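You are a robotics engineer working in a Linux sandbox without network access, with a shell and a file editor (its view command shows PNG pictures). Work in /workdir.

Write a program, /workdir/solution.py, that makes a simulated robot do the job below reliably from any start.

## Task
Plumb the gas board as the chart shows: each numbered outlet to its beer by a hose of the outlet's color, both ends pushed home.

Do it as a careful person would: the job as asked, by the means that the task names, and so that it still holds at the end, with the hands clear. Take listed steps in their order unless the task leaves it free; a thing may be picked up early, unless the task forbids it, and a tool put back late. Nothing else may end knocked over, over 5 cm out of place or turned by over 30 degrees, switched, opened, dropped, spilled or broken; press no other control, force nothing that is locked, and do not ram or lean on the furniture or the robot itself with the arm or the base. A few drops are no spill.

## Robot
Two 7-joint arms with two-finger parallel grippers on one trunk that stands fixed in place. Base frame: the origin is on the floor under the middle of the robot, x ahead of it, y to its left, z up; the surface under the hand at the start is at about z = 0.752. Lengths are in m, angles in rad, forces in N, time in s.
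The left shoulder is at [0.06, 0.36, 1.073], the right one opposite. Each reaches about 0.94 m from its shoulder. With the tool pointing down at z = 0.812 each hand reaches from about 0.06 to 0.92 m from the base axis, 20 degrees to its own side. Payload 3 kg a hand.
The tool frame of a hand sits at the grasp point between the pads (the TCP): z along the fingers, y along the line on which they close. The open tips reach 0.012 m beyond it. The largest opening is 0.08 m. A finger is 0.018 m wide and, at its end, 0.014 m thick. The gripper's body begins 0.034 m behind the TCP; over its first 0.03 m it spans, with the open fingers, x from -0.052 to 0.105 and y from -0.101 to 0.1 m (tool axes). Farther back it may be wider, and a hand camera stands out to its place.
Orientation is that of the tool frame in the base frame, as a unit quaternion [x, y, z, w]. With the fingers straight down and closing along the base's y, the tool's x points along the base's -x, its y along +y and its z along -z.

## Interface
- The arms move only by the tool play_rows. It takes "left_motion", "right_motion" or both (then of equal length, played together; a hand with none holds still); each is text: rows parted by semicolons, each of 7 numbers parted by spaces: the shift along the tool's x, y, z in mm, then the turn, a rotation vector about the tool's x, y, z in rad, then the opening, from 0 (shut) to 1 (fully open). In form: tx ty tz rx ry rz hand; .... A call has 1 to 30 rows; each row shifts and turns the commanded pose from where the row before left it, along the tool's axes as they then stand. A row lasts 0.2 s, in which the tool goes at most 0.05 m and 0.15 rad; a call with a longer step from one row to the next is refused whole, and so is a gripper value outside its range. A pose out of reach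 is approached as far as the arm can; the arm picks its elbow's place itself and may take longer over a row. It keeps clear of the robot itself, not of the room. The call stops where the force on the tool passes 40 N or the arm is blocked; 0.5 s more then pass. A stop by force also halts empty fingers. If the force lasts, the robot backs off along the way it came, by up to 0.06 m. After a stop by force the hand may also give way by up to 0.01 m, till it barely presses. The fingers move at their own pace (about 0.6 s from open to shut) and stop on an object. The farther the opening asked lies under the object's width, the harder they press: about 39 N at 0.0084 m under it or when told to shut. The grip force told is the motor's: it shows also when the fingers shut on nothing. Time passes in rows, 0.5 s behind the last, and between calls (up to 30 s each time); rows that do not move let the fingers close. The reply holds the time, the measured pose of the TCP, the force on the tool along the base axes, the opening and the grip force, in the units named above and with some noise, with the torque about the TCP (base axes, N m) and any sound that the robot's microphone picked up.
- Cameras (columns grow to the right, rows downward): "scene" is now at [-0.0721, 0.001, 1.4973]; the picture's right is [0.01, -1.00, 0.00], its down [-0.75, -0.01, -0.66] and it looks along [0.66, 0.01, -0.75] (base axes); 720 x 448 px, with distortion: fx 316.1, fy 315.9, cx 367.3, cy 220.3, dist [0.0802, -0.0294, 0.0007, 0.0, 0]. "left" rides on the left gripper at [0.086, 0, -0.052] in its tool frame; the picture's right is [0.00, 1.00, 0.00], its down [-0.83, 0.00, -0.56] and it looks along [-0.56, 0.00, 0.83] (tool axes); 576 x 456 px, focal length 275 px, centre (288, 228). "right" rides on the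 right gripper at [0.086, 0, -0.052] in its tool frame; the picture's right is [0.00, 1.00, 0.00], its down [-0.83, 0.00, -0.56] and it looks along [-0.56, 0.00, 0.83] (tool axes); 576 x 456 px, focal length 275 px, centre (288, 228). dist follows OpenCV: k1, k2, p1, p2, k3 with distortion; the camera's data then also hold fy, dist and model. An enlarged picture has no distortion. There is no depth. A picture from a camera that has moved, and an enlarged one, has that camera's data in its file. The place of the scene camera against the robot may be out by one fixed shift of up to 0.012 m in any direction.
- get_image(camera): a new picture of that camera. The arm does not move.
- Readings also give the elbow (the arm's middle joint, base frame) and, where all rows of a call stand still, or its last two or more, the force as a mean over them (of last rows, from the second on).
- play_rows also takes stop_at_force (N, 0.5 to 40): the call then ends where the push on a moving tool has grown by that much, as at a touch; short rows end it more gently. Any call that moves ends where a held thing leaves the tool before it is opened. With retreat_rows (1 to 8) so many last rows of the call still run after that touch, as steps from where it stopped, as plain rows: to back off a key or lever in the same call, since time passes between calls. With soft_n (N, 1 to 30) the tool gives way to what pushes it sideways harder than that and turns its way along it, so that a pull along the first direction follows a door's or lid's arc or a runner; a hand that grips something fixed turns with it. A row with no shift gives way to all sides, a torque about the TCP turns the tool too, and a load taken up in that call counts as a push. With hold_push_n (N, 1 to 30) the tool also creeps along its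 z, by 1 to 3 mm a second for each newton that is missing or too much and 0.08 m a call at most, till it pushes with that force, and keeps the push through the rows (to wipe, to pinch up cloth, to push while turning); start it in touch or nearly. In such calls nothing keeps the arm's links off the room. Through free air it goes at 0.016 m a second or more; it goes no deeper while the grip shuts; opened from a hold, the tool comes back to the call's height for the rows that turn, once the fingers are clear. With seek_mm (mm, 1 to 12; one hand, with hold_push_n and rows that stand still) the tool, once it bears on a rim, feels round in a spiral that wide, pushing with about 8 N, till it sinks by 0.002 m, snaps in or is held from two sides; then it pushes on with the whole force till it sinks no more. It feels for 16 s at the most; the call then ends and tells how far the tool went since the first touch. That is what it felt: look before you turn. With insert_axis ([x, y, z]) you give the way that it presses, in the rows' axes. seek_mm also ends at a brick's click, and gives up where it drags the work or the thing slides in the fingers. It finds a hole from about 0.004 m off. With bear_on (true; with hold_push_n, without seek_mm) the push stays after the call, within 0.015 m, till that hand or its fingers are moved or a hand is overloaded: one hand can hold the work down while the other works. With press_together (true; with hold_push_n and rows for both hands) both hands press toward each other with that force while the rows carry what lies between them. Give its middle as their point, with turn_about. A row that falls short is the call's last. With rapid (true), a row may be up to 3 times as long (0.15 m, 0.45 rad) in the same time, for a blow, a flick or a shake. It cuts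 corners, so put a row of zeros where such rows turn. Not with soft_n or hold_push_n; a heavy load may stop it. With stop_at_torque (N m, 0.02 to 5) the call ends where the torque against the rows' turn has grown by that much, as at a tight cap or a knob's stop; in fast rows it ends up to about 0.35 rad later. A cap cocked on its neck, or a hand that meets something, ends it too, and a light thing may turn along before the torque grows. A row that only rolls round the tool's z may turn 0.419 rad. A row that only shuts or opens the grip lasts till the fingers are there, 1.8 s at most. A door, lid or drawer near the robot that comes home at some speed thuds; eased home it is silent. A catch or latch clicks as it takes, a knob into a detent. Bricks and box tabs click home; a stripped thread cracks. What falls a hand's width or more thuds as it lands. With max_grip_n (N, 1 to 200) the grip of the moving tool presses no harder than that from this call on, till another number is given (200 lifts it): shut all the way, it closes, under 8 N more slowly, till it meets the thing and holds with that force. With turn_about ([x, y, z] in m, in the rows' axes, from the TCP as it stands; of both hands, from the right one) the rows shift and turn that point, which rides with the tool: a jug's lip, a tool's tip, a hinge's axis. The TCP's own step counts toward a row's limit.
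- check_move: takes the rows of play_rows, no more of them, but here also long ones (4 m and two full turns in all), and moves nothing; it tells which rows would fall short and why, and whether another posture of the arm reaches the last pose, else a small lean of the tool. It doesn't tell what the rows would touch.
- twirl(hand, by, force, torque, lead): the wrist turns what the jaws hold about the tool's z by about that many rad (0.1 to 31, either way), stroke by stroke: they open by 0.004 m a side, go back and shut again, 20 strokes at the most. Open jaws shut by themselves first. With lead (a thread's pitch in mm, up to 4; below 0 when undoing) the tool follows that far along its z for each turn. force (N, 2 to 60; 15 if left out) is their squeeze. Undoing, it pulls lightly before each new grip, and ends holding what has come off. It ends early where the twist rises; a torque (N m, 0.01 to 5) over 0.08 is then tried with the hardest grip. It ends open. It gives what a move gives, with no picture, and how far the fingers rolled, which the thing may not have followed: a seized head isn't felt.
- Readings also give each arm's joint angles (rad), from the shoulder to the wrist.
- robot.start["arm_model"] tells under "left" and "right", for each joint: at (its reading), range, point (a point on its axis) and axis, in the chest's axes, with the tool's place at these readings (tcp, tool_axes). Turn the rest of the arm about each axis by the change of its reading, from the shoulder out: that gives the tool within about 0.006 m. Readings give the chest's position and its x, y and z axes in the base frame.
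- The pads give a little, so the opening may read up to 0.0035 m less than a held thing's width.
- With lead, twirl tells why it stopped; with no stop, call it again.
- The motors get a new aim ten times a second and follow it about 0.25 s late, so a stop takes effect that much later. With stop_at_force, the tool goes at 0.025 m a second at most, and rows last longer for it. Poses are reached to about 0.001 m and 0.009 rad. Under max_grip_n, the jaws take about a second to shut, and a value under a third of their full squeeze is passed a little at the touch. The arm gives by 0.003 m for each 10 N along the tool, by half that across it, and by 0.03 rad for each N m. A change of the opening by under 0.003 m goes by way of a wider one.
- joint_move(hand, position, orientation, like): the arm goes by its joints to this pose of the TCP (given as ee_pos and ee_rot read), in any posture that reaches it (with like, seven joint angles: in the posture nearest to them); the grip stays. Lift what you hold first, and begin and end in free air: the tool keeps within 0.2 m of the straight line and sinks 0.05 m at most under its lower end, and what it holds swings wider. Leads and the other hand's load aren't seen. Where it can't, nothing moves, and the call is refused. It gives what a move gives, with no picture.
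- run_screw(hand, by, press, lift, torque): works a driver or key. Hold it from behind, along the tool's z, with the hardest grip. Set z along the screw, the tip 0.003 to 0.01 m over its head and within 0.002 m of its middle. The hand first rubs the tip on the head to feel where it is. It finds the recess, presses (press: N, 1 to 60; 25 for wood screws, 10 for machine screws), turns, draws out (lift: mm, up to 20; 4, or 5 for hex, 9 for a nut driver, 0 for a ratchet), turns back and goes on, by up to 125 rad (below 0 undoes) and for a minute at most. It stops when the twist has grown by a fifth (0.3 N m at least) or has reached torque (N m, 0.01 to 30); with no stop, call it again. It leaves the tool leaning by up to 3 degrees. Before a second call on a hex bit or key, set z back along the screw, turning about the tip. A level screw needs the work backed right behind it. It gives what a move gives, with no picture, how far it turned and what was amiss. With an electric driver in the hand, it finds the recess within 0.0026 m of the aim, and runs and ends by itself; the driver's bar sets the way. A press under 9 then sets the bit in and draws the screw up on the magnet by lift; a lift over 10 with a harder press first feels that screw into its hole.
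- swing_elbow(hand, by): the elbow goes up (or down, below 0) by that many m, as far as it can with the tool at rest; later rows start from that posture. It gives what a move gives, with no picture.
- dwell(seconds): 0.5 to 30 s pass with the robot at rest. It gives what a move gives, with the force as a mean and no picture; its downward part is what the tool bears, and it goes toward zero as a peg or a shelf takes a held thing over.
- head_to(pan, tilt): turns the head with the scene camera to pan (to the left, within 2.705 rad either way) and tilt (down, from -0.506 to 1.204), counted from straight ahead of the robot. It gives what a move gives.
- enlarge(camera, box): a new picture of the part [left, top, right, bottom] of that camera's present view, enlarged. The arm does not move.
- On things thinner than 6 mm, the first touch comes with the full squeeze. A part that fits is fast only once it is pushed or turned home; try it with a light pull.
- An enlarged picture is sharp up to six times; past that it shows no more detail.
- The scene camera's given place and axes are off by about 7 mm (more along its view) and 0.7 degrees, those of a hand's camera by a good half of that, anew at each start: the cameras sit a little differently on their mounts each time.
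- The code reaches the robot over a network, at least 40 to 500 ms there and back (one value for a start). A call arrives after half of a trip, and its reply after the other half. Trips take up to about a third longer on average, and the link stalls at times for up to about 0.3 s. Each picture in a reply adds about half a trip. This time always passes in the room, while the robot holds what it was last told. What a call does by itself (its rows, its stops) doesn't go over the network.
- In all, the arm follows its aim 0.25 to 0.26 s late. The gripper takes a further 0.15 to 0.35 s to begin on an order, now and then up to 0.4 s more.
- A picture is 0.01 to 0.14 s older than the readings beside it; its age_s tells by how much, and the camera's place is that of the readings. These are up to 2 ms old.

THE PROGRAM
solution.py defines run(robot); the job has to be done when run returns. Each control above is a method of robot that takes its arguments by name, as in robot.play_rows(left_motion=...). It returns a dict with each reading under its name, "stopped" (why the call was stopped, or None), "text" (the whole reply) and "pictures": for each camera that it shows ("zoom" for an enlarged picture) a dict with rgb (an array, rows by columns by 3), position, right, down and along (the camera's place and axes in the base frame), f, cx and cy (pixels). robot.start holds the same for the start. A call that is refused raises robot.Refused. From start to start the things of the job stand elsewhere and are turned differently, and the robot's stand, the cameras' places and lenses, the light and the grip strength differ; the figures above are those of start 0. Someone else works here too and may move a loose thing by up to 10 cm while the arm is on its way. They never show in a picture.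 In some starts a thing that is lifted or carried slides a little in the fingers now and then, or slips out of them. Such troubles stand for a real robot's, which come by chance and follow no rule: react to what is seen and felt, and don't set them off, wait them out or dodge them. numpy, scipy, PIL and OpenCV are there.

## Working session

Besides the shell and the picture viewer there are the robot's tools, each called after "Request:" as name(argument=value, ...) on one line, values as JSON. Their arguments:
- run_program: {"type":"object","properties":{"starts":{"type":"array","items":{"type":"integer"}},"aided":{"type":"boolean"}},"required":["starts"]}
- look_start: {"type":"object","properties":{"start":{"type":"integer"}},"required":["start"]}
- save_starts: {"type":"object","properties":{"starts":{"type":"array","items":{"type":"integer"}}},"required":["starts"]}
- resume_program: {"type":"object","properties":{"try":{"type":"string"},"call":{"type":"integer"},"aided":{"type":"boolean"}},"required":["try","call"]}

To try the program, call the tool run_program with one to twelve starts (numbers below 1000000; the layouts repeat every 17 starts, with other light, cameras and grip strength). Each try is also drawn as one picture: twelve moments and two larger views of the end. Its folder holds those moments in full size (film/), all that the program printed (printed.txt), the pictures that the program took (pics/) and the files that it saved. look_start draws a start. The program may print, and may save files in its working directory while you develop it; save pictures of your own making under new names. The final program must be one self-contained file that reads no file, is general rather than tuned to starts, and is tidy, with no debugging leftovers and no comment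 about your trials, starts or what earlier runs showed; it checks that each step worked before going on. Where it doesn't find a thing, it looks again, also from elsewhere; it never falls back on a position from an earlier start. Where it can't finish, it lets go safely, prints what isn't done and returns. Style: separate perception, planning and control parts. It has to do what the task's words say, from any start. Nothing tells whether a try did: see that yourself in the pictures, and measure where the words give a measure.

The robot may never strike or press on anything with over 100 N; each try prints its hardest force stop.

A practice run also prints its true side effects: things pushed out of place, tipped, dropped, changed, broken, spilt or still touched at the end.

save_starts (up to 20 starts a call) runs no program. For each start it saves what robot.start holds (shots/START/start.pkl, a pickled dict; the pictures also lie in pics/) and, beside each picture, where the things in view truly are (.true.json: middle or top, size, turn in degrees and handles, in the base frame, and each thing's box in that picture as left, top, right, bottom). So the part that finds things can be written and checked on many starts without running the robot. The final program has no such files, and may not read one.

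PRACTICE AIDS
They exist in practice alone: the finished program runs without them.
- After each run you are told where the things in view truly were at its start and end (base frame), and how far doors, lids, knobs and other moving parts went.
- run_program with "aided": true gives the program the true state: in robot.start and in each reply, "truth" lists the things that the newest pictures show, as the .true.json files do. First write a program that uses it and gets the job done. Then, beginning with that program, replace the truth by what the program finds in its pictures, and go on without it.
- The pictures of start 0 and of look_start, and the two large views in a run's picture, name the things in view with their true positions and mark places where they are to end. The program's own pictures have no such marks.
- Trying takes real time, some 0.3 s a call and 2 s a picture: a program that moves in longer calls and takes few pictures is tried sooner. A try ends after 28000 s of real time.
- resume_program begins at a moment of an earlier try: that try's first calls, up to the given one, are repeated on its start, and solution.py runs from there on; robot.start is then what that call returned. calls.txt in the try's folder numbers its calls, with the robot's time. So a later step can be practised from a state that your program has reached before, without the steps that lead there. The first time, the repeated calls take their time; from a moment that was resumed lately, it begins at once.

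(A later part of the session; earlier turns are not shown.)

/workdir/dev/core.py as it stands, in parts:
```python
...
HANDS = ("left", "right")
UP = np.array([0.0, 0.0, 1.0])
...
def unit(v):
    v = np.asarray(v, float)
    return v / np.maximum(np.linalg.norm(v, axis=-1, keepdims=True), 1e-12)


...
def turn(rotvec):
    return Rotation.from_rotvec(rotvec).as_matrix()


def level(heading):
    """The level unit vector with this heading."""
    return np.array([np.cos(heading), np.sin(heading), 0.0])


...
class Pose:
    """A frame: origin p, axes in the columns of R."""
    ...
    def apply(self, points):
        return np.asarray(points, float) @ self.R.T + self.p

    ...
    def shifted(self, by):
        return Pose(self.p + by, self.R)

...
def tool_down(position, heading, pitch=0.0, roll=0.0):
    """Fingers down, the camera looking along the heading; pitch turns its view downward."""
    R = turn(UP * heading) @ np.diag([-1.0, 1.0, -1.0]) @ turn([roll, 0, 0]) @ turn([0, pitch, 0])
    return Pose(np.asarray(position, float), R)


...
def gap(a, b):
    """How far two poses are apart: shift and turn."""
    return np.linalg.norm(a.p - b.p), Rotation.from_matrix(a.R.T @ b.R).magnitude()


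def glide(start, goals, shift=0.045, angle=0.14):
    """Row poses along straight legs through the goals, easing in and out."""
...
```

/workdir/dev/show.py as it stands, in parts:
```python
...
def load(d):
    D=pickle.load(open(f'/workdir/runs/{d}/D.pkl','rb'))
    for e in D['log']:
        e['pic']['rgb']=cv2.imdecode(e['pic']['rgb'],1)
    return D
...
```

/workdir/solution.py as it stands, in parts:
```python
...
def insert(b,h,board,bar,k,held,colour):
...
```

```bash
cd /workdir; head -12 runs/009_start11/printed.txt | cut -c1-700; grep -v "hanging 0\.[0-5]" runs/009_start11/printed.txt | sed -n '13,400p' | grep -E "==|!!|hanging|grip|face|before|inhand held" | grep -v "changed by as much" | cut -c1-210
```

```text
{'left': [-0.223, -0.632, -0.3, 2.705, -0.202, 1.056, -0.368], 'right': [0.113, -0.705, -0.661, 2.658, -0.454, 1.121, -0.211]}
{'stopped': None, 'text': 'left hand would fall short: row 2 (row 2: the arm is stretched; short by 0.337 m and 0.663 rad; no clear posture reaches the last pose from here)', 'left hand would fall short': 'row 2 (row 2: the arm is stretched; short by 0.337 m and 0.663 rad; no clear posture reaches the last pose from here)', 'truth': [{'name': 'red gas hose', 'centre': [0.503, 0.465, 0.744], 'corners': [[0.461, 0.403, 0.748], [0.528, 0.394, 0.748], [0.526, 0.512, 0.743], [0.485, 0.514, 0.743]], 'top_z': 0.748}, {'name': 'red hose plug', 'centre': [0.458, 0.381, 0.748], 'size': [0.018, 0.016, 0.049], 'yaw': 173.0, 'tilt': 90, 'foot_top_z': [0.74, 0.756]}, {'name': 'red hose plug', 'centre': [0
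{'stopped': None, 'text': 'every row is in reach', 'every row is in reach': '', 'truth': [{'name': 'red gas hose', 'centre': [0.503, 0.465, 0.744], 'corners': [[0.461, 0.403, 0.748], [0.528, 0.394, 0.748], [0.526, 0.512, 0.743], [0.485, 0.514, 0.743]], 'top_z': 0.748}, {'name': 'red hose plug', 'centre': [0.458, 0.381, 0.748], 'size': [0.018, 0.016, 0.049], 'yaw': 173.0, 'tilt': 90, 'foot_top_z': [0.74, 0.756]}, {'name': 'red hose plug', 'centre': [0.526, 0.372, 0.748], 'size': [0.018, 0.016, 0.049], 'yaw': 173.0, 'tilt': 90, 'foot_top_z': [0.74, 0.756]}, {'name': 'red gas hose', 'centre': [0.601, -0.329, 0.744], 'corners': [[0.571, -0.368, 0.743], [0.623, -0.378, 0.743], [0.64, -0.265, 0.74
cal [0.6041 0.1945 0.9145] [-0.0798 -0.114  -0.9903]
cal [0.6046 0.1879 0.9715] [-0.0885  0.2432 -0.9659]
cal [0.5592 0.2107 0.903 ] [ 0.3995  0.1589 -0.9029]
cal [ 0.6011 -0.0735  0.9145] [-0.0798  0.114  -0.9903]
cal [ 0.6016 -0.0669  0.9715] [-0.0885 -0.2432 -0.9659]
cal [ 0.5562 -0.0897  0.903 ] [ 0.3995 -0.1589 -0.9029]
board [0.6099 0.0695 0.7514] -0.003013010645347582 {'scene': 12, 'left': 37, 'right': 36} {'scene': array([-0.0041,  0.0074, -0.0042, -0.0014,  0.0087,  0.0104]), 'left': array([ 0.0029, -0.0008,  0.0017,  0.0027, -0.0007,  0.0005]), 'right': array([-0.0014, -0.0011,  0.0081, -0.0047,  0.002 ,  0.0018])} {'scene': array([0.622, 0.074, 0.752]), 'left': array([0.61 , 0.053, 0.752]), 'right': array([0.607, 0.068, 0.752])}
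== (0, 2) red [0.4591 0.3838 0.7472] err [ 0.8  0.3 -0.8] tilt 90/90
[52.0] above left F [0.2, 0.1, -0.4]  op 0.0341  q [-0.18 -0.12  0.07  2.89  0.49  0.47  0.89]
[59.4] grip left F [0.6, 0.5, 0.5] [0.02, 0.16, -0.01] op 0.0165  q [-0.2   0.38  0.16  2.61  0.67  0.23  0.76]
  inhand held 0.96 [0.7 0.5 8.9] pitch 13.3 was [ 1.2 -0.   7.6] 11.5 err [ 0.1 -0.8 -1.3] tilt 88/90
[70.8] face right F [-0.5, -0.5, 0.9]  op 0.06  q [ 2.02 -1.72 -1.92  2.75 -0.36 -0.43 -1.6 ]
  hanging 0.88 [-0.0558  0.0077 -0.0007] [-0.1465  0.3951 -0.9069] err [-0.3 -0.6 -0.5] tilt 25/31
   !! right hand out of reach, approached as far as the arm can: row 1 (row 1: joint 2 at its end (1 is at the shoulder); short by 0.012 m and 0.052 rad)
  hanging 0.91 [-0.0551  0.005  -0.0018] [-0.143   0.3755 -0.9157] err [ 0.4 -3.4 -1.7] tilt 24/31
   !! right hand out of reach, approached as far as the arm can: row 1 (row 1: joint 2 at its end (1 is at the shoulder); short by 0.015 m and 0.035 rad)
  before err [ 0.4 -3.4 -1.7] tilt 24/31
[78.4] grip right F [-0.2, 0.0, -0.4] [0.12, -0.09, -0.11] op 0.0  q [ 1.97 -1.74 -1.86  2.57 -0.39 -0.2  -1.52]
  inhand held 0.31 [1.1 0.3 0.2] pitch -17.5 was [2. 0. 0.] 0.0 err [  47.  -146.4   -1.1] tilt 17/31
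   !! stop stopped in row 1 (right hand): the force on the tool passed its limit at 43 N (the readings are from after the
== (4, 1) blue [ 0.4634 -0.2467  0.7472] err [-109.3   -6.2   -0.8] tilt 90/90
[135.5] grip right F [0.0, 0.4, 0.7] [-0.2, -0.03, -0.16] op 0.0167  q [0.32 0.42 0.04 2.54 1.11 0.2  0.93]
  inhand held 0.66 [0.1 0.7 8.8] pitch 13.2 was [ 0.2 -0.   6.7] 12.4 err [ -84.9 -156.8  388.8] tilt 90/90
[148.0] face left F [1.0, -0.6, -0.3]  op 0.06  q [ 1.47 -1.52 -1.68  2.83  0.85  0.1  -2.51]
  hanging 0.98 [-0.0529 -0.0013 -0.0068] [-0.1498 -0.4364 -0.8872] err [-137.4  -84.7  202.4] tilt 27/90
  hanging 0.91 [-0.053  -0.0034 -0.0064] [-0.1526 -0.4306 -0.8896] err [-137.4  -86.8  202.8] tilt 27/90
  before err [-137.4  -86.8  202.8] tilt 27/90
[158.2] grip left F [-1.0, 0.2, -0.2] [-0.14, -0.1, 0.08] op 0.0147  q [ 1.92 -1.51 -1.84  2.5   1.71  0.58 -3.14]
  inhand held 0.77 [0.5 0.8 1. ] pitch 4.8 was [2. 0. 0.] 0.0 err [-135.8  -86.9  203.9] tilt 31/90
   !! stop stopped in row 2 (right hand): it sank and bears again, or is held from two sides; the commanded pose is now t
== (5, 4) blue [0.5814 0.3479 0.7472] err [-0.2  0.4 -0.8] tilt 90/90
[221.0] grip left F [0.6, 0.4, 0.6] [0.13, 0.01, 0.17] op 0.0166  q [-0.18  0.56  0.19  2.28  0.39  0.31  1.34]
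  inhand held 0.95 [1.3 0.4 7.6] pitch 8.7 was [1.4 0.  7.1] 12.2 err [ 0.6 -0.9 -0.9] tilt 94/95
[234.3] face right F [-0.2, 0.0, -0.3]  op 0.0597  q [ 2.02 -1.7  -1.93  2.76 -0.41 -0.44 -1.53]
  hanging 0.86 [-0.0529  0.0065 -0.0118] [-0.202   0.4075 -0.8906] err [-0.5 -0.8  0.3] tilt 27/31
   !! right hand out of reach, approached as far as the arm can: row 4 (row 4: joint 2, 6 at its end (1 is at the shoulder); short by 0.022 m and 0.087 rad)
  hanging 0.88 [-0.0529  0.0069 -0.0114] [-0.1915  0.505  -0.8416] err [-0.5 -0.2  0.9] tilt 33/31
   !! right hand out of reach, approached as far as the arm can: row 1 (row 1: joint 2, 6 at its end (1 is at the shoulder); short by 0.011 m and 0.035 rad)
  before err [-0.5 -0.2  0.9] tilt 33/31
[242.4] grip right F [-0.2, -0.4, 0.0] [-0.3, 0.14, 0.08] op 0.0001  q [ 2.2  -1.73 -2.11  2.42 -1.29 -0.56 -0.58]
  inhand held 0.22 [ 3.1  0.  -1.6] pitch -21.9 was [2. 0. 0.] 0.0 err [  -2.7 -107.2  -10.2] tilt 17/31
== (1, 0) red [ 0.5719 -0.2406  0.7472] err [-0.8 -0.1 -0.8] tilt 90/90
[297.6] grip right F [-0.4, 1.0, -0.4] [-0.3, 0.01, 0.17] op 0.0169  q [0.23 0.55 0.01 2.25 0.63 0.33 1.27]
  inhand held 0.72 [1.2 0.9 8.7] pitch 13.2 was [1.  0.  7.5] 12.0 err [-0.5  0.6 -1.8] tilt 89/90
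[309.9] face left F [0.1, 1.1, 0.3]  op 0.0605  q [ 1.47 -1.52 -1.68  2.83  0.81  0.1  -2.48]
  hanging 0.94 [-0.059  -0.0042 -0.0054] [-0.1407 -0.4114 -0.9005] err [ 0.7  2.4 -1.3] tilt 26/30
  hanging 0.82 [-0.0588 -0.0063 -0.0055] [-0.1345 -0.4261 -0.8946] err [-0.2  0.3 -1.3] tilt 27/30
  before err [-0.2  0.3 -1.3] tilt 27/30
[319.4] grip left F [0.8, 0.0, 0.2] [-0.16, -0.06, 0.05] op 0.0147  q [ 1.94 -1.44 -1.86  2.52  1.74  0.65 -3.16]
  inhand held 0.76 [0.3 0.8 1.4] pitch 4.9 was [2. 0. 0.] 0.0 err [1.7 0.  0.6] tilt 30/28
   !! stop stopped in row 2 (right hand): it sank and bears again, or is held from two sides; the commanded pose is now t
   !! stop stopped in row 2 (left hand): it sank and bears again, or is held from two sides; the commanded pose is now th
== (3, 3) red [0.6993 0.3302 0.7472] err [ 0.6 -0.2 -0.8] tilt 90/90
[386.1] grip left F [0.3, 0.0, 0.8] [0.11, -0.07, -0.11] op 0.0166  q [-0.07  0.79  0.09  1.76  0.21  0.67  1.09]
  inhand held 0.93 [0.8 0.3 8.1] pitch 9.6 was [ 1.  -0.   8.1] 12.0 err [ 0.3  0.4 -0.7] tilt 92/93
[397.5] face right F [-0.1, -0.6, -1.1]  op 0.0597  q [ 2.03 -1.69 -1.94  2.76 -0.45 -0.45 -1.51]
  hanging 0.83 [-0.054   0.0081 -0.0081] [-0.1807  0.3862 -0.9045] err [-0.5 -0.3  0.1] tilt 25/31
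   !! right hand out of reach, approached as far as the arm can: row 4 (row 4: joint 2, 6 at its end (1 is at the shoulder); short by 0.019 m and 0.087 rad)
  hanging 0.83 [-0.0538  0.0085 -0.0072] [-0.1913  0.4395 -0.8777] err [-0.4  0.2  1. ] tilt 29/31
   !! right hand out of reach, approached as far as the arm can: row 1 (row 1: joint 2, 6 at its end (1 is at the shoulder); short by 0.008 m and 0.017 rad)
  before err [-0.4  0.2  1. ] tilt 29/31
[405.9] grip right F [0.4, -0.8, -0.4] [0.01, -0.12, 0.16] op 0.0002  q [ 2.21 -1.74 -2.1   2.43 -1.24 -0.56 -0.64]
  inhand held 0.28 [0.8 0.4 0.5] pitch -17.4 was [2. 0. 0.] 0.0 err [  -3.7 -100.5   -6.3] tilt 13/31
== (2, 5) red [ 0.6992 -0.2467  0.7472] err [-1.3 -0.2 -0.8] tilt 90/90
[463.2] grip right F [1.1, 0.1, 0.3] [-0.35, -0.15, 0.08] op 0.0165  q [ 0.19  0.77 -0.04  1.82  0.44  0.52  1.56]
  inhand held 0.73 [1.6 0.9 8.5] pitch 13.9 was [0.8 0.  7.5] 12.0 err [-0.8 -0.2 -1.6] tilt 88/90
[475.7] face left F [0.2, -1.6, 0.5]  op 0.0599  q [ 1.47 -1.5  -1.68  2.82  0.87  0.12 -2.52]
  hanging 0.95 [-0.0554 -0.0077 -0.0025] [-0.1498 -0.4255 -0.8925] err [ 0.2 -0.1 -0.4] tilt 27/30
  hanging 0.89 [-0.0548 -0.0071 -0.0034] [-0.1406 -0.4576 -0.878 ] err [ 0.8  0.4 -0.2] tilt 29/30
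  before err [-0.2  0.4 -0.2] tilt 29/30
[486.2] grip left F [0.1, 1.5, -0.1] [-0.13, 0.09, 0.12] op 0.0152  q [ 1.92 -1.57 -1.84  2.5   1.71  0.57 -3.18]
  inhand held 0.76 [0.5 1.  1. ] pitch 2.2 was [2. 0. 0.] 0.0 err [ 2.1 -0.2  1.7] tilt 30/29
   !! stop stopped in row 2 (right hand): it sank and bears again, or is held from two sides; the commanded pose is now t
```

```bash
cd /workdir; python3 - <<'EOF'
import pickle,json
S=pickle.load(open('shots/0/start.pkl','rb')); M=S['arm_model']
for h in M: print(h, json.dumps(M[h]) if not isinstance(M[h],str) else M[h])
EOF
grep -E "==|!!|grip|tip|home" runs/009_start2/printed.txt | grep -v "changed by as much" | cut -c1-170 | head -48; grep -h "passed its limit" -B3 -A2 runs/009_start{2,9}/printed.txt | cut -c1-200
```

```text
left {"at": [0.11851, 0.18413, 0.06946, 1.99509, -0.01553, 0.9629, 0.19635], "range": [[-2.86234, 2.86234], [-1.72788, 1.72788], [-2.86234, 2.86234], [0.10472, 3.03687], [-2.86234, 2.86234], [-0.57596, 3.12414], [-3.64774, 2.07694]], "point": [[0.06, 0.36, 0.0], [0.06, 0.36, 0.0], [0.1175, 0.3532, 0.3107], [0.1971, 0.3379, 0.2956], [0.5528, 0.2687, 0.144], [0.5528, 0.2687, 0.144], [0.6391, 0.2516, 0.037]], "axis": [[0.0, 0.0, -1.0], [0.1183, 0.993, 0.0], [-0.1818, 0.0217, -0.9831], [0.1858, 0.9825, -0.0127], [-0.8051, 0.1597, 0.5712], [0.1945, 0.9809, 0.0], [0.0, 0.0, 1.0]], "slides": [false, false, false, false, false, false, false], "tcp": [0.6391, 0.2515, -0.063], "tool_axes": [[-1.0, -0.0005, 0.0], [-0.0005, 1.0, 0.0], [0.0, 0.0, -1.0]]}
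right {"at": [0.35692, -0.10158, 0.09303, 2.1005, 0.01047, 1.14232, 0.44488], "range": [[-2.86234, 2.86234], [-1.72788, 1.72788], [-2.86234, 2.86234], [0.10472, 3.03687], [-2.86234, 2.86234], [-0.57596, 3.12414], [-3.64774, 2.07694]], "point": [[0.06, -0.36, 0.0], [0.06, -0.36, 0.0], [0.03, -0.3712, 0.3144], [0.1039, -0.3355, 0.3227], [0.4497, -0.1695, 0.2382], [0.4497, -0.1695, 0.2382], [0.5291, -0.1316, 0.1312]], "axis": [[0.0, 0.0, 1.0], [-0.3494, 0.937, 0.0], [-0.095, -0.0354, 0.9948], [-0.4345, 0.9006, -0.0094], [0.8209, 0.3917, -0.4155], [-0.4306, 0.9025, 0.0], [-0.0001, 0.0, -1.0]], "slides": [false, false, false, false, false, false, false], "tcp": [0.5291, -0.1316, 0.0312], "tool_axes": [[-1.0, -0.0004, 0.0001], [-0.0004, 1.0, 0.0], [-0.0001, 0.0, -1.0]]}
== (0, 2) red [0.4696 0.2546 0.7474] err [-0.3  1.1 -0.6] tilt 90/90
[68.2] grip left F [-1.0, -1.0, 0.9] [-0.01, -0.11, -0.16] op 0.0168  q [-0.04  0.43  0.31  2.58  0.62  0.12  1.22]
[95.4] grip right F [0.5, -1.1, -0.7] [0.26, 0.12, -0.23] op 0.016  q [ 2.09 -1.45 -1.87  2.44  1.87  0.7  -3.22]
   pre tip [-3.2 -0.2 -0.2] F [-0.1  0.4 -0.7]  op 0.0163
   push tip [16.6 -0.   0.1] F [  4.2 -12.9  -4.2] snap op 0.0167
   again tip [16.8 -0.   0.1] F [ 0.7 -2.2 -1. ]  op 0.0167
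   relax tip [16.8  0.1  0.2] F [-0.46 -0.58 -0.31]  op 0.0167
   pull tip [16.7  0.1  0.3] F [-2.13  4.91  0.74]  op 0.0167
   home err [ 0.1  0.3 -0.4] tilt 90/90
   pre tip [-3.7  0.1 -0.7] F [-0.2 -1.2  0.1]  op 0.0159
   push tip [13.3  0.5 -0.1] F [ 1.9  0.1 -0.4] snap op 0.0152
   again tip [13.3  0.5 -0.2] F [ 1.4  2.3 -0.3]  op 0.0151
   relax tip [13.3  0.4 -0.1] F [-0.37  0.1   2.09]  op 0.0151
   pull tip [13.2  0.5 -0.3] F [-1.98 -6.15  3.8 ]  op 0.0151
   home err [-0.4 -0.5 -0.4] tilt 90/90
== (4, 1) blue [ 0.4611 -0.3471  0.7474] err [-119.4  -26.7   -0.6] tilt 90/90
[168.1] grip right F [-0.3, 0.5, 0.1] [-0.17, 0.23, -0.05] op 0.0165  q [-0.12  0.39  0.2   2.6   0.95  0.18  0.86]
   !! left hand out of reach, approached as far as the arm can: row 4 (row 4: joint 2, 6 at its end (1 is at the shoulder); short by 0.018 m and 0.087 rad)
   !! left hand out of reach, approached as far as the arm can: row 1 (row 1: joint 2, 6 at its end (1 is at the shoulder); short by 0.007 m and 0.017 rad)
[195.6] grip left F [0.8, -0.5, -0.8] [0.17, -0.13, -0.11] op 0.0  q [ 2.12 -1.72 -2.15  2.4  -1.5  -0.57 -0.41]
   !! left hand out of reach, approached as far as the arm can: row 7 (row 7: joint 5, 6 at its end (1 is at the shoulder); short by 0.008 m and 0.052 rad)
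   !! left hand out of reach, approached as far as the arm can: row 1 (row 1: joint 5, 6 at its end (1 is at the shoulder); short by 0.007 m and 0.035 rad)
   pre tip [-2.5  0.8 -0.8] F [ 0.1 -0.9  0.5]  op 0.0165
   push tip [14.3  0.6 -0.4] F [ 2.9  1.2 -0.9] snap op 0.0165
   again tip [14.3  0.5 -0.4] F [ 3.2  2.3 -1.7]  op 0.0165
   relax tip [14.2  0.6 -0.4] F [-2.81  1.1   2.39]  op 0.0165
   pull tip [14.2  0.6 -0.3] F [-4.92 -5.08  3.95]  op 0.0165
   home err [43.6 -0.6 -0.4] tilt 90/91
   !! left hand out of reach, approached as far as the arm can: row 4 (row 4: joint 5, 6 at its end (1 is at the shoulder); short by 0.017 m and 0.122 rad)
   !! left hand out of reach, approached as far as the arm can: row 2 (row 2: joint 1, 5, 6 at its end (1 is at the shoulder); short by 0.008 m and 0.035 rad)
   !! left hand out of reach, approached as far as the arm can: row 1 (row 1: joint 1, 5, 6 at its end (1 is at the shoulder); short by 0.012 m and 0.052 rad)
   pre tip [ -3.7 -24.6  88.5] F [0.3 0.3 0.1]  op 0.0
   !! left hand out of reach, approached as far as the arm can: row 1 (row 1: joint 1, 5, 6 at its end (1 is at the shoulder); short by 0.011 m and 0.052 rad)
   push tip [ -2.  -23.   86.2] F [-0.7  0.3 -0.4]  op 0.0
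   seek tip [ 71.3 -17.2  54.7] F [-0.06 -0.02  0.08]  op 0.0
   again tip [ 83.1 -17.3  54.7] F [-0.9 -0.4 -0.7]  op 0.0
   relax tip [ 83.  -17.2  54.8] F [ 0.03 -0.34  0.03]  op 0.0
   pull tip [ 81.  -17.1  54.8] F [ 0.32 -0.14  0.19]  op 0.0
   !! left hand out of reach, approached as far as the arm can: row 1 (row 1: joint 5, 6 at its end (1 is at the shoulder); short by 0.023 m and 0.0 rad)
   home err [ -35.9 -132.3   33.6] tilt 90/90
   !! left hand out of reach, approached as far as the arm can: row 2 (row 2: joint 5, 6 at its end (1 is at the shoulder); short by 0.02 m and 0.017 rad)
== (5, 4) blue [0.5806 0.2214 0.7474] err [ 0.5  0.9 -0.6] tilt 90/90
[276.2] grip left F [-0.7, 0.1, 0.8] [0.13, -0.13, -0.09] op 0.0164  q [-0.03  0.58  0.26  2.24  0.27  0.3   1.47]
[303.6] grip right F [-0.7, 0.7, -0.9] [-0.19, 0.02, -0.18] op 0.0158  q [ 2.06 -1.51 -1.86  2.45  1.87  0.69 -3.26]
   pre tip [-3.6 -0.6  0.1] F [-1.7 -0.6 -0.4]  op 0.0164
   push tip [-0.7  0.7 -0.5] F [-0.6 -0.2 -1.5]  op 0.0164
   !! stop stopped in row 2 (left hand): it sank and bears again, or is held from two sides; the commanded pose is now th
   seek tip [13.5  0.  -3.1] F [-0.21 -8.03 -2.22] snap op 0.0164
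  inhand hover 0.91 [ 1.9  0.7 -1.3] pitch 0.6 was [ 0.7  0.  -0.7] 2.0 err [-1.3  0.6  0. ] tilt 92/92
   pre tip [-2.6 -0.7  0.4] F [-0.2 -0.1 -0.6]  op 0.0155
   push tip [14.8  0.4  0.1] F [-1.5 18.3  0.9] snap op 0.015
   !! stop stopped in row 1 (right hand): the force on the tool passed its limit at 43 N (the readings are from after the
   again tip [14.9  0.7  0.3] F [-0.2  3.6  0.3]  op 0.015
   relax tip [14.9  0.6  0.3] F [-0.59 -2.03  0.08]  op 0.0149
--
== (5, 4) blue [0.6516 0.2131 0.7475] err [-0.1 -0.4 -0.5] tilt 90/90
[236.8] above left F [0.5, 0.4, -0.3]  op 0.0341  q [-0.04  0.35  0.3   2.29  0.21  0.46  1.74]
  lying 0.9242097374674715 err [ 0.3 -0.4 -0.2] tilt 91/90
   !! stop stopped in row 1 (left hand): the force on the tool passed its limit at 40 N (the readings are from after the 
[244.6] grip left F [-0.2, 0.4, 0.2] [0.08, -0.03, 0.48] op 0.0167  q [-0.02  0.71  0.23  1.99  0.16  0.39  1.69]
[252.4] top left F [-0.3, 0.3, -0.3]  op 0.0163  q [ 0.23  0.52  0.65  1.19 -0.45  1.68 -0.76]
```

```bash
cd /workdir; cat > dev/kin.py <<'EOF'
import sys,pickle; sys.path.insert(0,'/workdir/dev')
from core import *
np.set_printoptions(precision=2,suppress=True,linewidth=200)
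rad=np.radians
S=pickle.load(open('/workdir/shots/0/start.pkl','rb')); M=S['arm_model']; CH=np.array([0,0,1.073])
class Arm:
    def __init__(s,h):
        m=M[h]; s.at=np.array(m['at']); s.range=np.array(m['range']); s.pt=np.array(m['point'])+CH; s.ax=unit(m['axis']); s.tool=Pose(np.array(m['tcp'])+CH,Rotation.from_matrix(np.array(m['tool_axes']).T).as_matrix())
    def fk(s,q):
        Rs=turn(s.ax*(q-s.at)[:,None]); T=Pose(np.zeros(3),np.eye(3)); P=[];A=[]
        for R,p,a in zip(Rs,s.pt,s.ax):
            P.append(T.apply(p));A.append(T.R@a); T=T@Pose(p-R@p,R)
        T=T@s.tool; P=np.array(P);A=np.array(A)
        return T,np.vstack([np.cross(A,T.p-P).T,A.T]),P
    def track(s,q,g,lam=0.01,it=6,w=1.0,qn=None,k=0):
        for _ in range(it):
            T,J,_=s.fk(q); e=np.r_[g.p-T.p,Rotation.from_matrix(g.R@T.R.T).as_rotvec()]
            Jp=J.T@np.linalg.inv(J@J.T+lam**2*np.eye(6)); dq=Jp@e
            if k: dq=dq+k*(np.eye(7)-Jp@J)@(qn-q)
            q=np.clip(q+dq*min(1,0.3/abs(dq).max()),*s.range.T)
        return q,gap(s.fk(q)[0],g)
    def path(s,q,goals,**k):
        Q=[]
        for g in glide(s.fk(q)[0],goals,0.02,0.06):
            q,e=s.track(q,g,it=2,**k); Q.append(q)
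        q,e=s.track(q,goals[-1]); return q,e,np.array(Q)
    def margin(s,Q): Q=np.atleast_2d(Q); return np.minimum(Q-s.range[:,0],s.range[:,1]-Q).min(0)
ARM={h:Arm(h) for h in HANDS}
def facing_tool(p,x,d):
    z=unit(d-x*(d@x)); return Pose(p,np.column_stack([x,np.cross(z,x),z]))
if __name__=='__main__':
    N=np.array([0.55,0.0695+0.06-0.075,0.972]); d=level(rad(70)); g=facing_tool(N-0.13*d,-UP,d); side=g.R[:,1]*-np.sign(g.R[0,1])
    q0=np.array([0.113,-0.705,-0.661,2.658,-0.454,1.121,-0.211])
    print(ARM['right'].fk(q0)[0].p)
    print(ARM['right'].path(q0,[tool_down(g.p-0.1*d+0.03*UP,rad(70),-0.6),g.shifted(0.05*side)])[:2],'true [ 2.02 -1.72 -1.92  2.75 -0.36 -0.43 -1.6 ]')
    q0=np.array(S['left_joint angles']); print(ARM['left'].path(q0,[tool_down([0.36,0.54,1.05],0)])[:2],'true about [-0.223, -0.632, -0.3, 2.705, -0.202, 1.056, -0.368]')
EOF
python3 dev/kin.py
```

```text
[ 0.36 -0.56  1.05]
(array([ 2.03, -1.69, -1.93,  2.76, -0.42, -0.45, -1.52]), (np.float64(6.10780345318845e-16), 3.5396767347449815e-16)) true [ 2.02 -1.72 -1.92  2.75 -0.36 -0.43 -1.6 ]
(array([-0.23, -0.63, -0.3 ,  2.7 , -0.2 ,  1.06, -0.38]), (np.float64(3.188872858294072e-16), 2.263291983385295e-16)) true about [-0.223, -0.632, -0.3, 2.705, -0.202, 1.056, -0.368]
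```

```bash
cd /workdir; ls; ls dev tmp runs; cat dev/build.sh; cat dev/p0_head.py dev/p1_dims.py dev/p5_ctl.py
```

```text
dev
pics
runs
shots
solution.py
start0
tmp
dev:
__pycache__
aid.py
build.sh
core.py
geo.py
kin.py
lib0.py
mont.py
p0_head.py
p1_dims.py
p2_view.py
p3_plug.py
p5_ctl.py
show.py
t_ba.py
t_board.py
t_prof.py

runs:
002_start1
003_start0
004_start0
005_start0
006_start0
006_start13
006_start16
006_start8
007_start11
007_start2
007_start9
009_start11
009_start2
009_start9

tmp:
a.png
a.py
b.png
b.py
ba.pkl
c.png
c.py
d.py
e.py
f.py
m.png
prof
sc0.png
sc1.png
sc2.png
#!/bin/bash
cd /workdir; cat dev/p[0-9]_*.py > dev/core.py
"""Plumb the gas board: join each numbered outlet to its beer with a hose of the outlet's colour.

Parts: geometry, the things' measures, perception, planning, control, and the job itself.
Lengths are in m, angles in rad, forces in N, all in the base frame unless said otherwise.
"""
import copy
import itertools
from dataclasses import dataclass, field

import cv2
import numpy as np
from scipy import ndimage
from scipy.optimize import least_squares, linear_sum_assignment
from scipy.spatial import cKDTree
from scipy.spatial.transform import Rotation

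HANDS = ("left", "right")
UP = np.array([0.0, 0.0, 1.0])


# ----------------------------------------------------------------------------------------------
# Geometry
# ----------------------------------------------------------------------------------------------

def unit(v):
    v = np.asarray(v, float)
    return v / np.maximum(np.linalg.norm(v, axis=-1, keepdims=True), 1e-12)


def wrap(angle):
    return (angle + np.pi) % (2 * np.pi) - np.pi


def turn(rotvec):
    return Rotation.from_rotvec(rotvec).as_matrix()


def level(heading):
    """The level unit vector with this heading."""
    return np.array([np.cos(heading), np.sin(heading), 0.0])


def heading_of(v):
    return float(np.arctan2(v[1], v[0]))


@dataclass
class Pose:
    """A frame: origin p, axes in the columns of R."""
    p: np.ndarray
    R: np.ndarray

    def __matmul__(self, other):
        return Pose(self.p + self.R @ other.p, self.R @ other.R)

    def inverse(self):
        return Pose(-self.R.T @ self.p, self.R.T)

    def apply(self, points):
        return np.asarray(points, float) @ self.R.T + self.p

    def local(self, points):
        return (np.asarray(points, float) - self.p) @ self.R

    def shifted(self, by):
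        return Pose(self.p + by, self.R)

    def nudged(self, six):
        """This frame, shifted and turned along its own axes."""
        return self @ Pose(np.asarray(six[:3], float), turn(six[3:6]))


def tool_down(position, heading, pitch=0.0, roll=0.0):
    """Fingers down, the camera looking along the heading; pitch turns its view downward."""
    R = turn(UP * heading) @ np.diag([-1.0, 1.0, -1.0]) @ turn([roll, 0, 0]) @ turn([0, pitch, 0])
    return Pose(np.asarray(position, float), R)


# ----------------------------------------------------------------------------------------------
# Measures of the things
# ----------------------------------------------------------------------------------------------

# The board's frame lies on its plate, midway between the sockets: x along the bars, y toward the
# numbered one. Whatever differs between the bars is listed for OUTLETS, then for BEERS.
OUTLETS, BEERS = 0, 1
SIDE = (1.0, -1.0)
PLATE_Z = 0.752                      # about; where the search for the board begins
PLATE_THICKNESS = 0.012
BAR_TOP = 0.0465
SOCKET_X = 0.044 * (2.5 - np.arange(6))
SOCKET_Y, SOCKET_Z = 0.125, 0.030    # the mouths
LABEL_Y = (0.1525, -0.158)
LABEL_HALF = ((0.017, 0.015), (0.0155, 0.025))

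# A plug's frame lies in the middle of its hexagonal body, x toward the tip, corners along y.
BODY_HALF, BODY_RADIUS, BODY_FLAT = 0.012, 0.009, 0.0078
TIP_X, STEM_RADIUS = 0.027, 0.004
BOOT_X, BOOT_RADIUS = -0.022, 0.0044

# The hand camera on its mount, in the tool frame.
CAMERA = Pose(np.array([0.086, 0.0, -0.052]),
              np.array([[0.0, -0.827, -0.562], [1.0, 0.0, 0.0], [0.0, -0.562, 0.827]]))


def looking_at(target, distance, heading, pitch):
    """The tool pose from which the hand camera has the target in the middle of its picture."""
    tool = tool_down(np.zeros(3), heading, pitch)
    return tool.shifted(target - (tool @ CAMERA).apply([0, 0, distance]))


# ----------------------------------------------------------------------------------------------
# Control: arms and cameras
# ----------------------------------------------------------------------------------------------

def gap(a, b):
    """How far two poses are apart: shift and turn."""
    return np.linalg.norm(a.p - b.p), Rotation.from_matrix(a.R.T @ b.R).magnitude()


def glide(start, goals, shift=0.045, angle=0.14):
    """Row poses along straight legs through the goals, easing in and out."""
    knots = [start] + list(goals)
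    turns = [Rotation.from_matrix(a.R.T @ b.R).as_rotvec() for a, b in zip(knots, knots[1:])]
    lengths = [max(np.linalg.norm(b.p - a.p) / shift, np.linalg.norm(t) / angle, 1e-6)
               for a, b, t in zip(knots, knots[1:], turns)]
    ends = np.cumsum([0.0] + lengths)
    count = int(np.ceil(ends[-1])) + (2 if ends[-1] > 1 else 0)
    speeds = np.minimum(1.0, np.minimum(np.arange(1, count + 1), np.arange(count, 0, -1)) / 2)
    poses = []
    for s in np.cumsum(speeds) / speeds.sum() * ends[-1]:
        k = min(int(np.searchsorted(ends, s, "right")) - 1, len(lengths) - 1)
        t = (s - ends[k]) / lengths[k]
        a, b = knots[k], knots[k + 1]
        poses.append(Pose(a.p + t * (b.p - a.p), a.R @ turn(t * turns[k])))
    return poses


def as_rows(poses, opening):
    """The rows that lead from the first pose through the others."""
    steps = [a.inverse() @ b for a, b in zip(poses, poses[1:])]
    rows = [[*(1000 * s.p), *Rotation.from_matrix(s.R).as_rotvec(), opening / 0.08] for s in steps]
    return ";".join(" ".join(f"{v:.5f}" for v in row) for row in rows)


class Body:
    """The arms and cameras. Every move starts from the measured pose, so errors don't add up."""

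    def __init__(self, robot):
        self.robot = robot
        self.reading = robot.start
        self.grip = {hand: 0.08 for hand in HANDS}
        self.mount_error = {}

    def pose(self, hand):
        return Pose(np.array(self.reading[hand + "_ee_pos"], float),
                    Rotation.from_quat(self.reading[hand + "_ee_rot"]).as_matrix())

    def opening(self, hand):
        return self.reading[hand + "_opening"]

    def force(self, hand):
        return np.array(self.reading.get(hand + "_mean force", self.reading[hand + "_contact_force"]))

    def look(self, camera, box=None):
        if box is None:
            picture = self.robot.get_image(camera=camera)["pictures"][camera]
        else:
            picture = self.robot.enlarge(camera=camera, box=[int(v) for v in box])["pictures"]["zoom"]
        return View(picture, self.mount_error.get(camera))

    def play(self, paths, **options):
        """Run row poses, the first being where each hand is. True if all got to their last."""
        count = max(len(path) for path in paths.values())
        paths = {hand: path + path[-1:] * (count - len(path)) for hand, path in paths.items()}
        for first in range(0, count - 1, 30):
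            part = {hand: path[first:first + 31] for hand, path in paths.items()}
            self.reading = self.robot.play_rows(
                **{hand + "_motion": as_rows(poses, self.grip[hand]) for hand, poses in part.items()},
                **options)
            if self.reading["stopped"] or "out of reach" in self.reading["text"]:
                return False
        return True

    def move(self, goals, rest=0, **options):
        """Take each hand through its list of poses, then rest for so many rows."""
        return self.play({hand: [self.pose(hand)] + glide(self.pose(hand), poses) + poses[-1:] * rest
                          for hand, poses in goals.items()}, **options)

    def settle(self, hand, goal):
        """Go to a pose near by, to a fraction of a millimetre."""
        for _ in range(3):
            if not self.move({hand: [goal]}):
                return False
            shift, angle = gap(self.pose(hand), goal)
            if shift < 0.0006 and angle < 0.015:
                break
        return True

    def step(self, hand, shift, rest=0, **options):
        return self.move({hand: [self.pose(hand).shifted(shift)]}, rest, **options)

    def hold_still(self, hand, rows=1, **options):
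        return self.play({hand: [self.pose(hand)] * (rows + 1)}, **options)

    def set_grip(self, hand, opening):
        self.grip[hand] = opening
        self.hold_still(hand)
```

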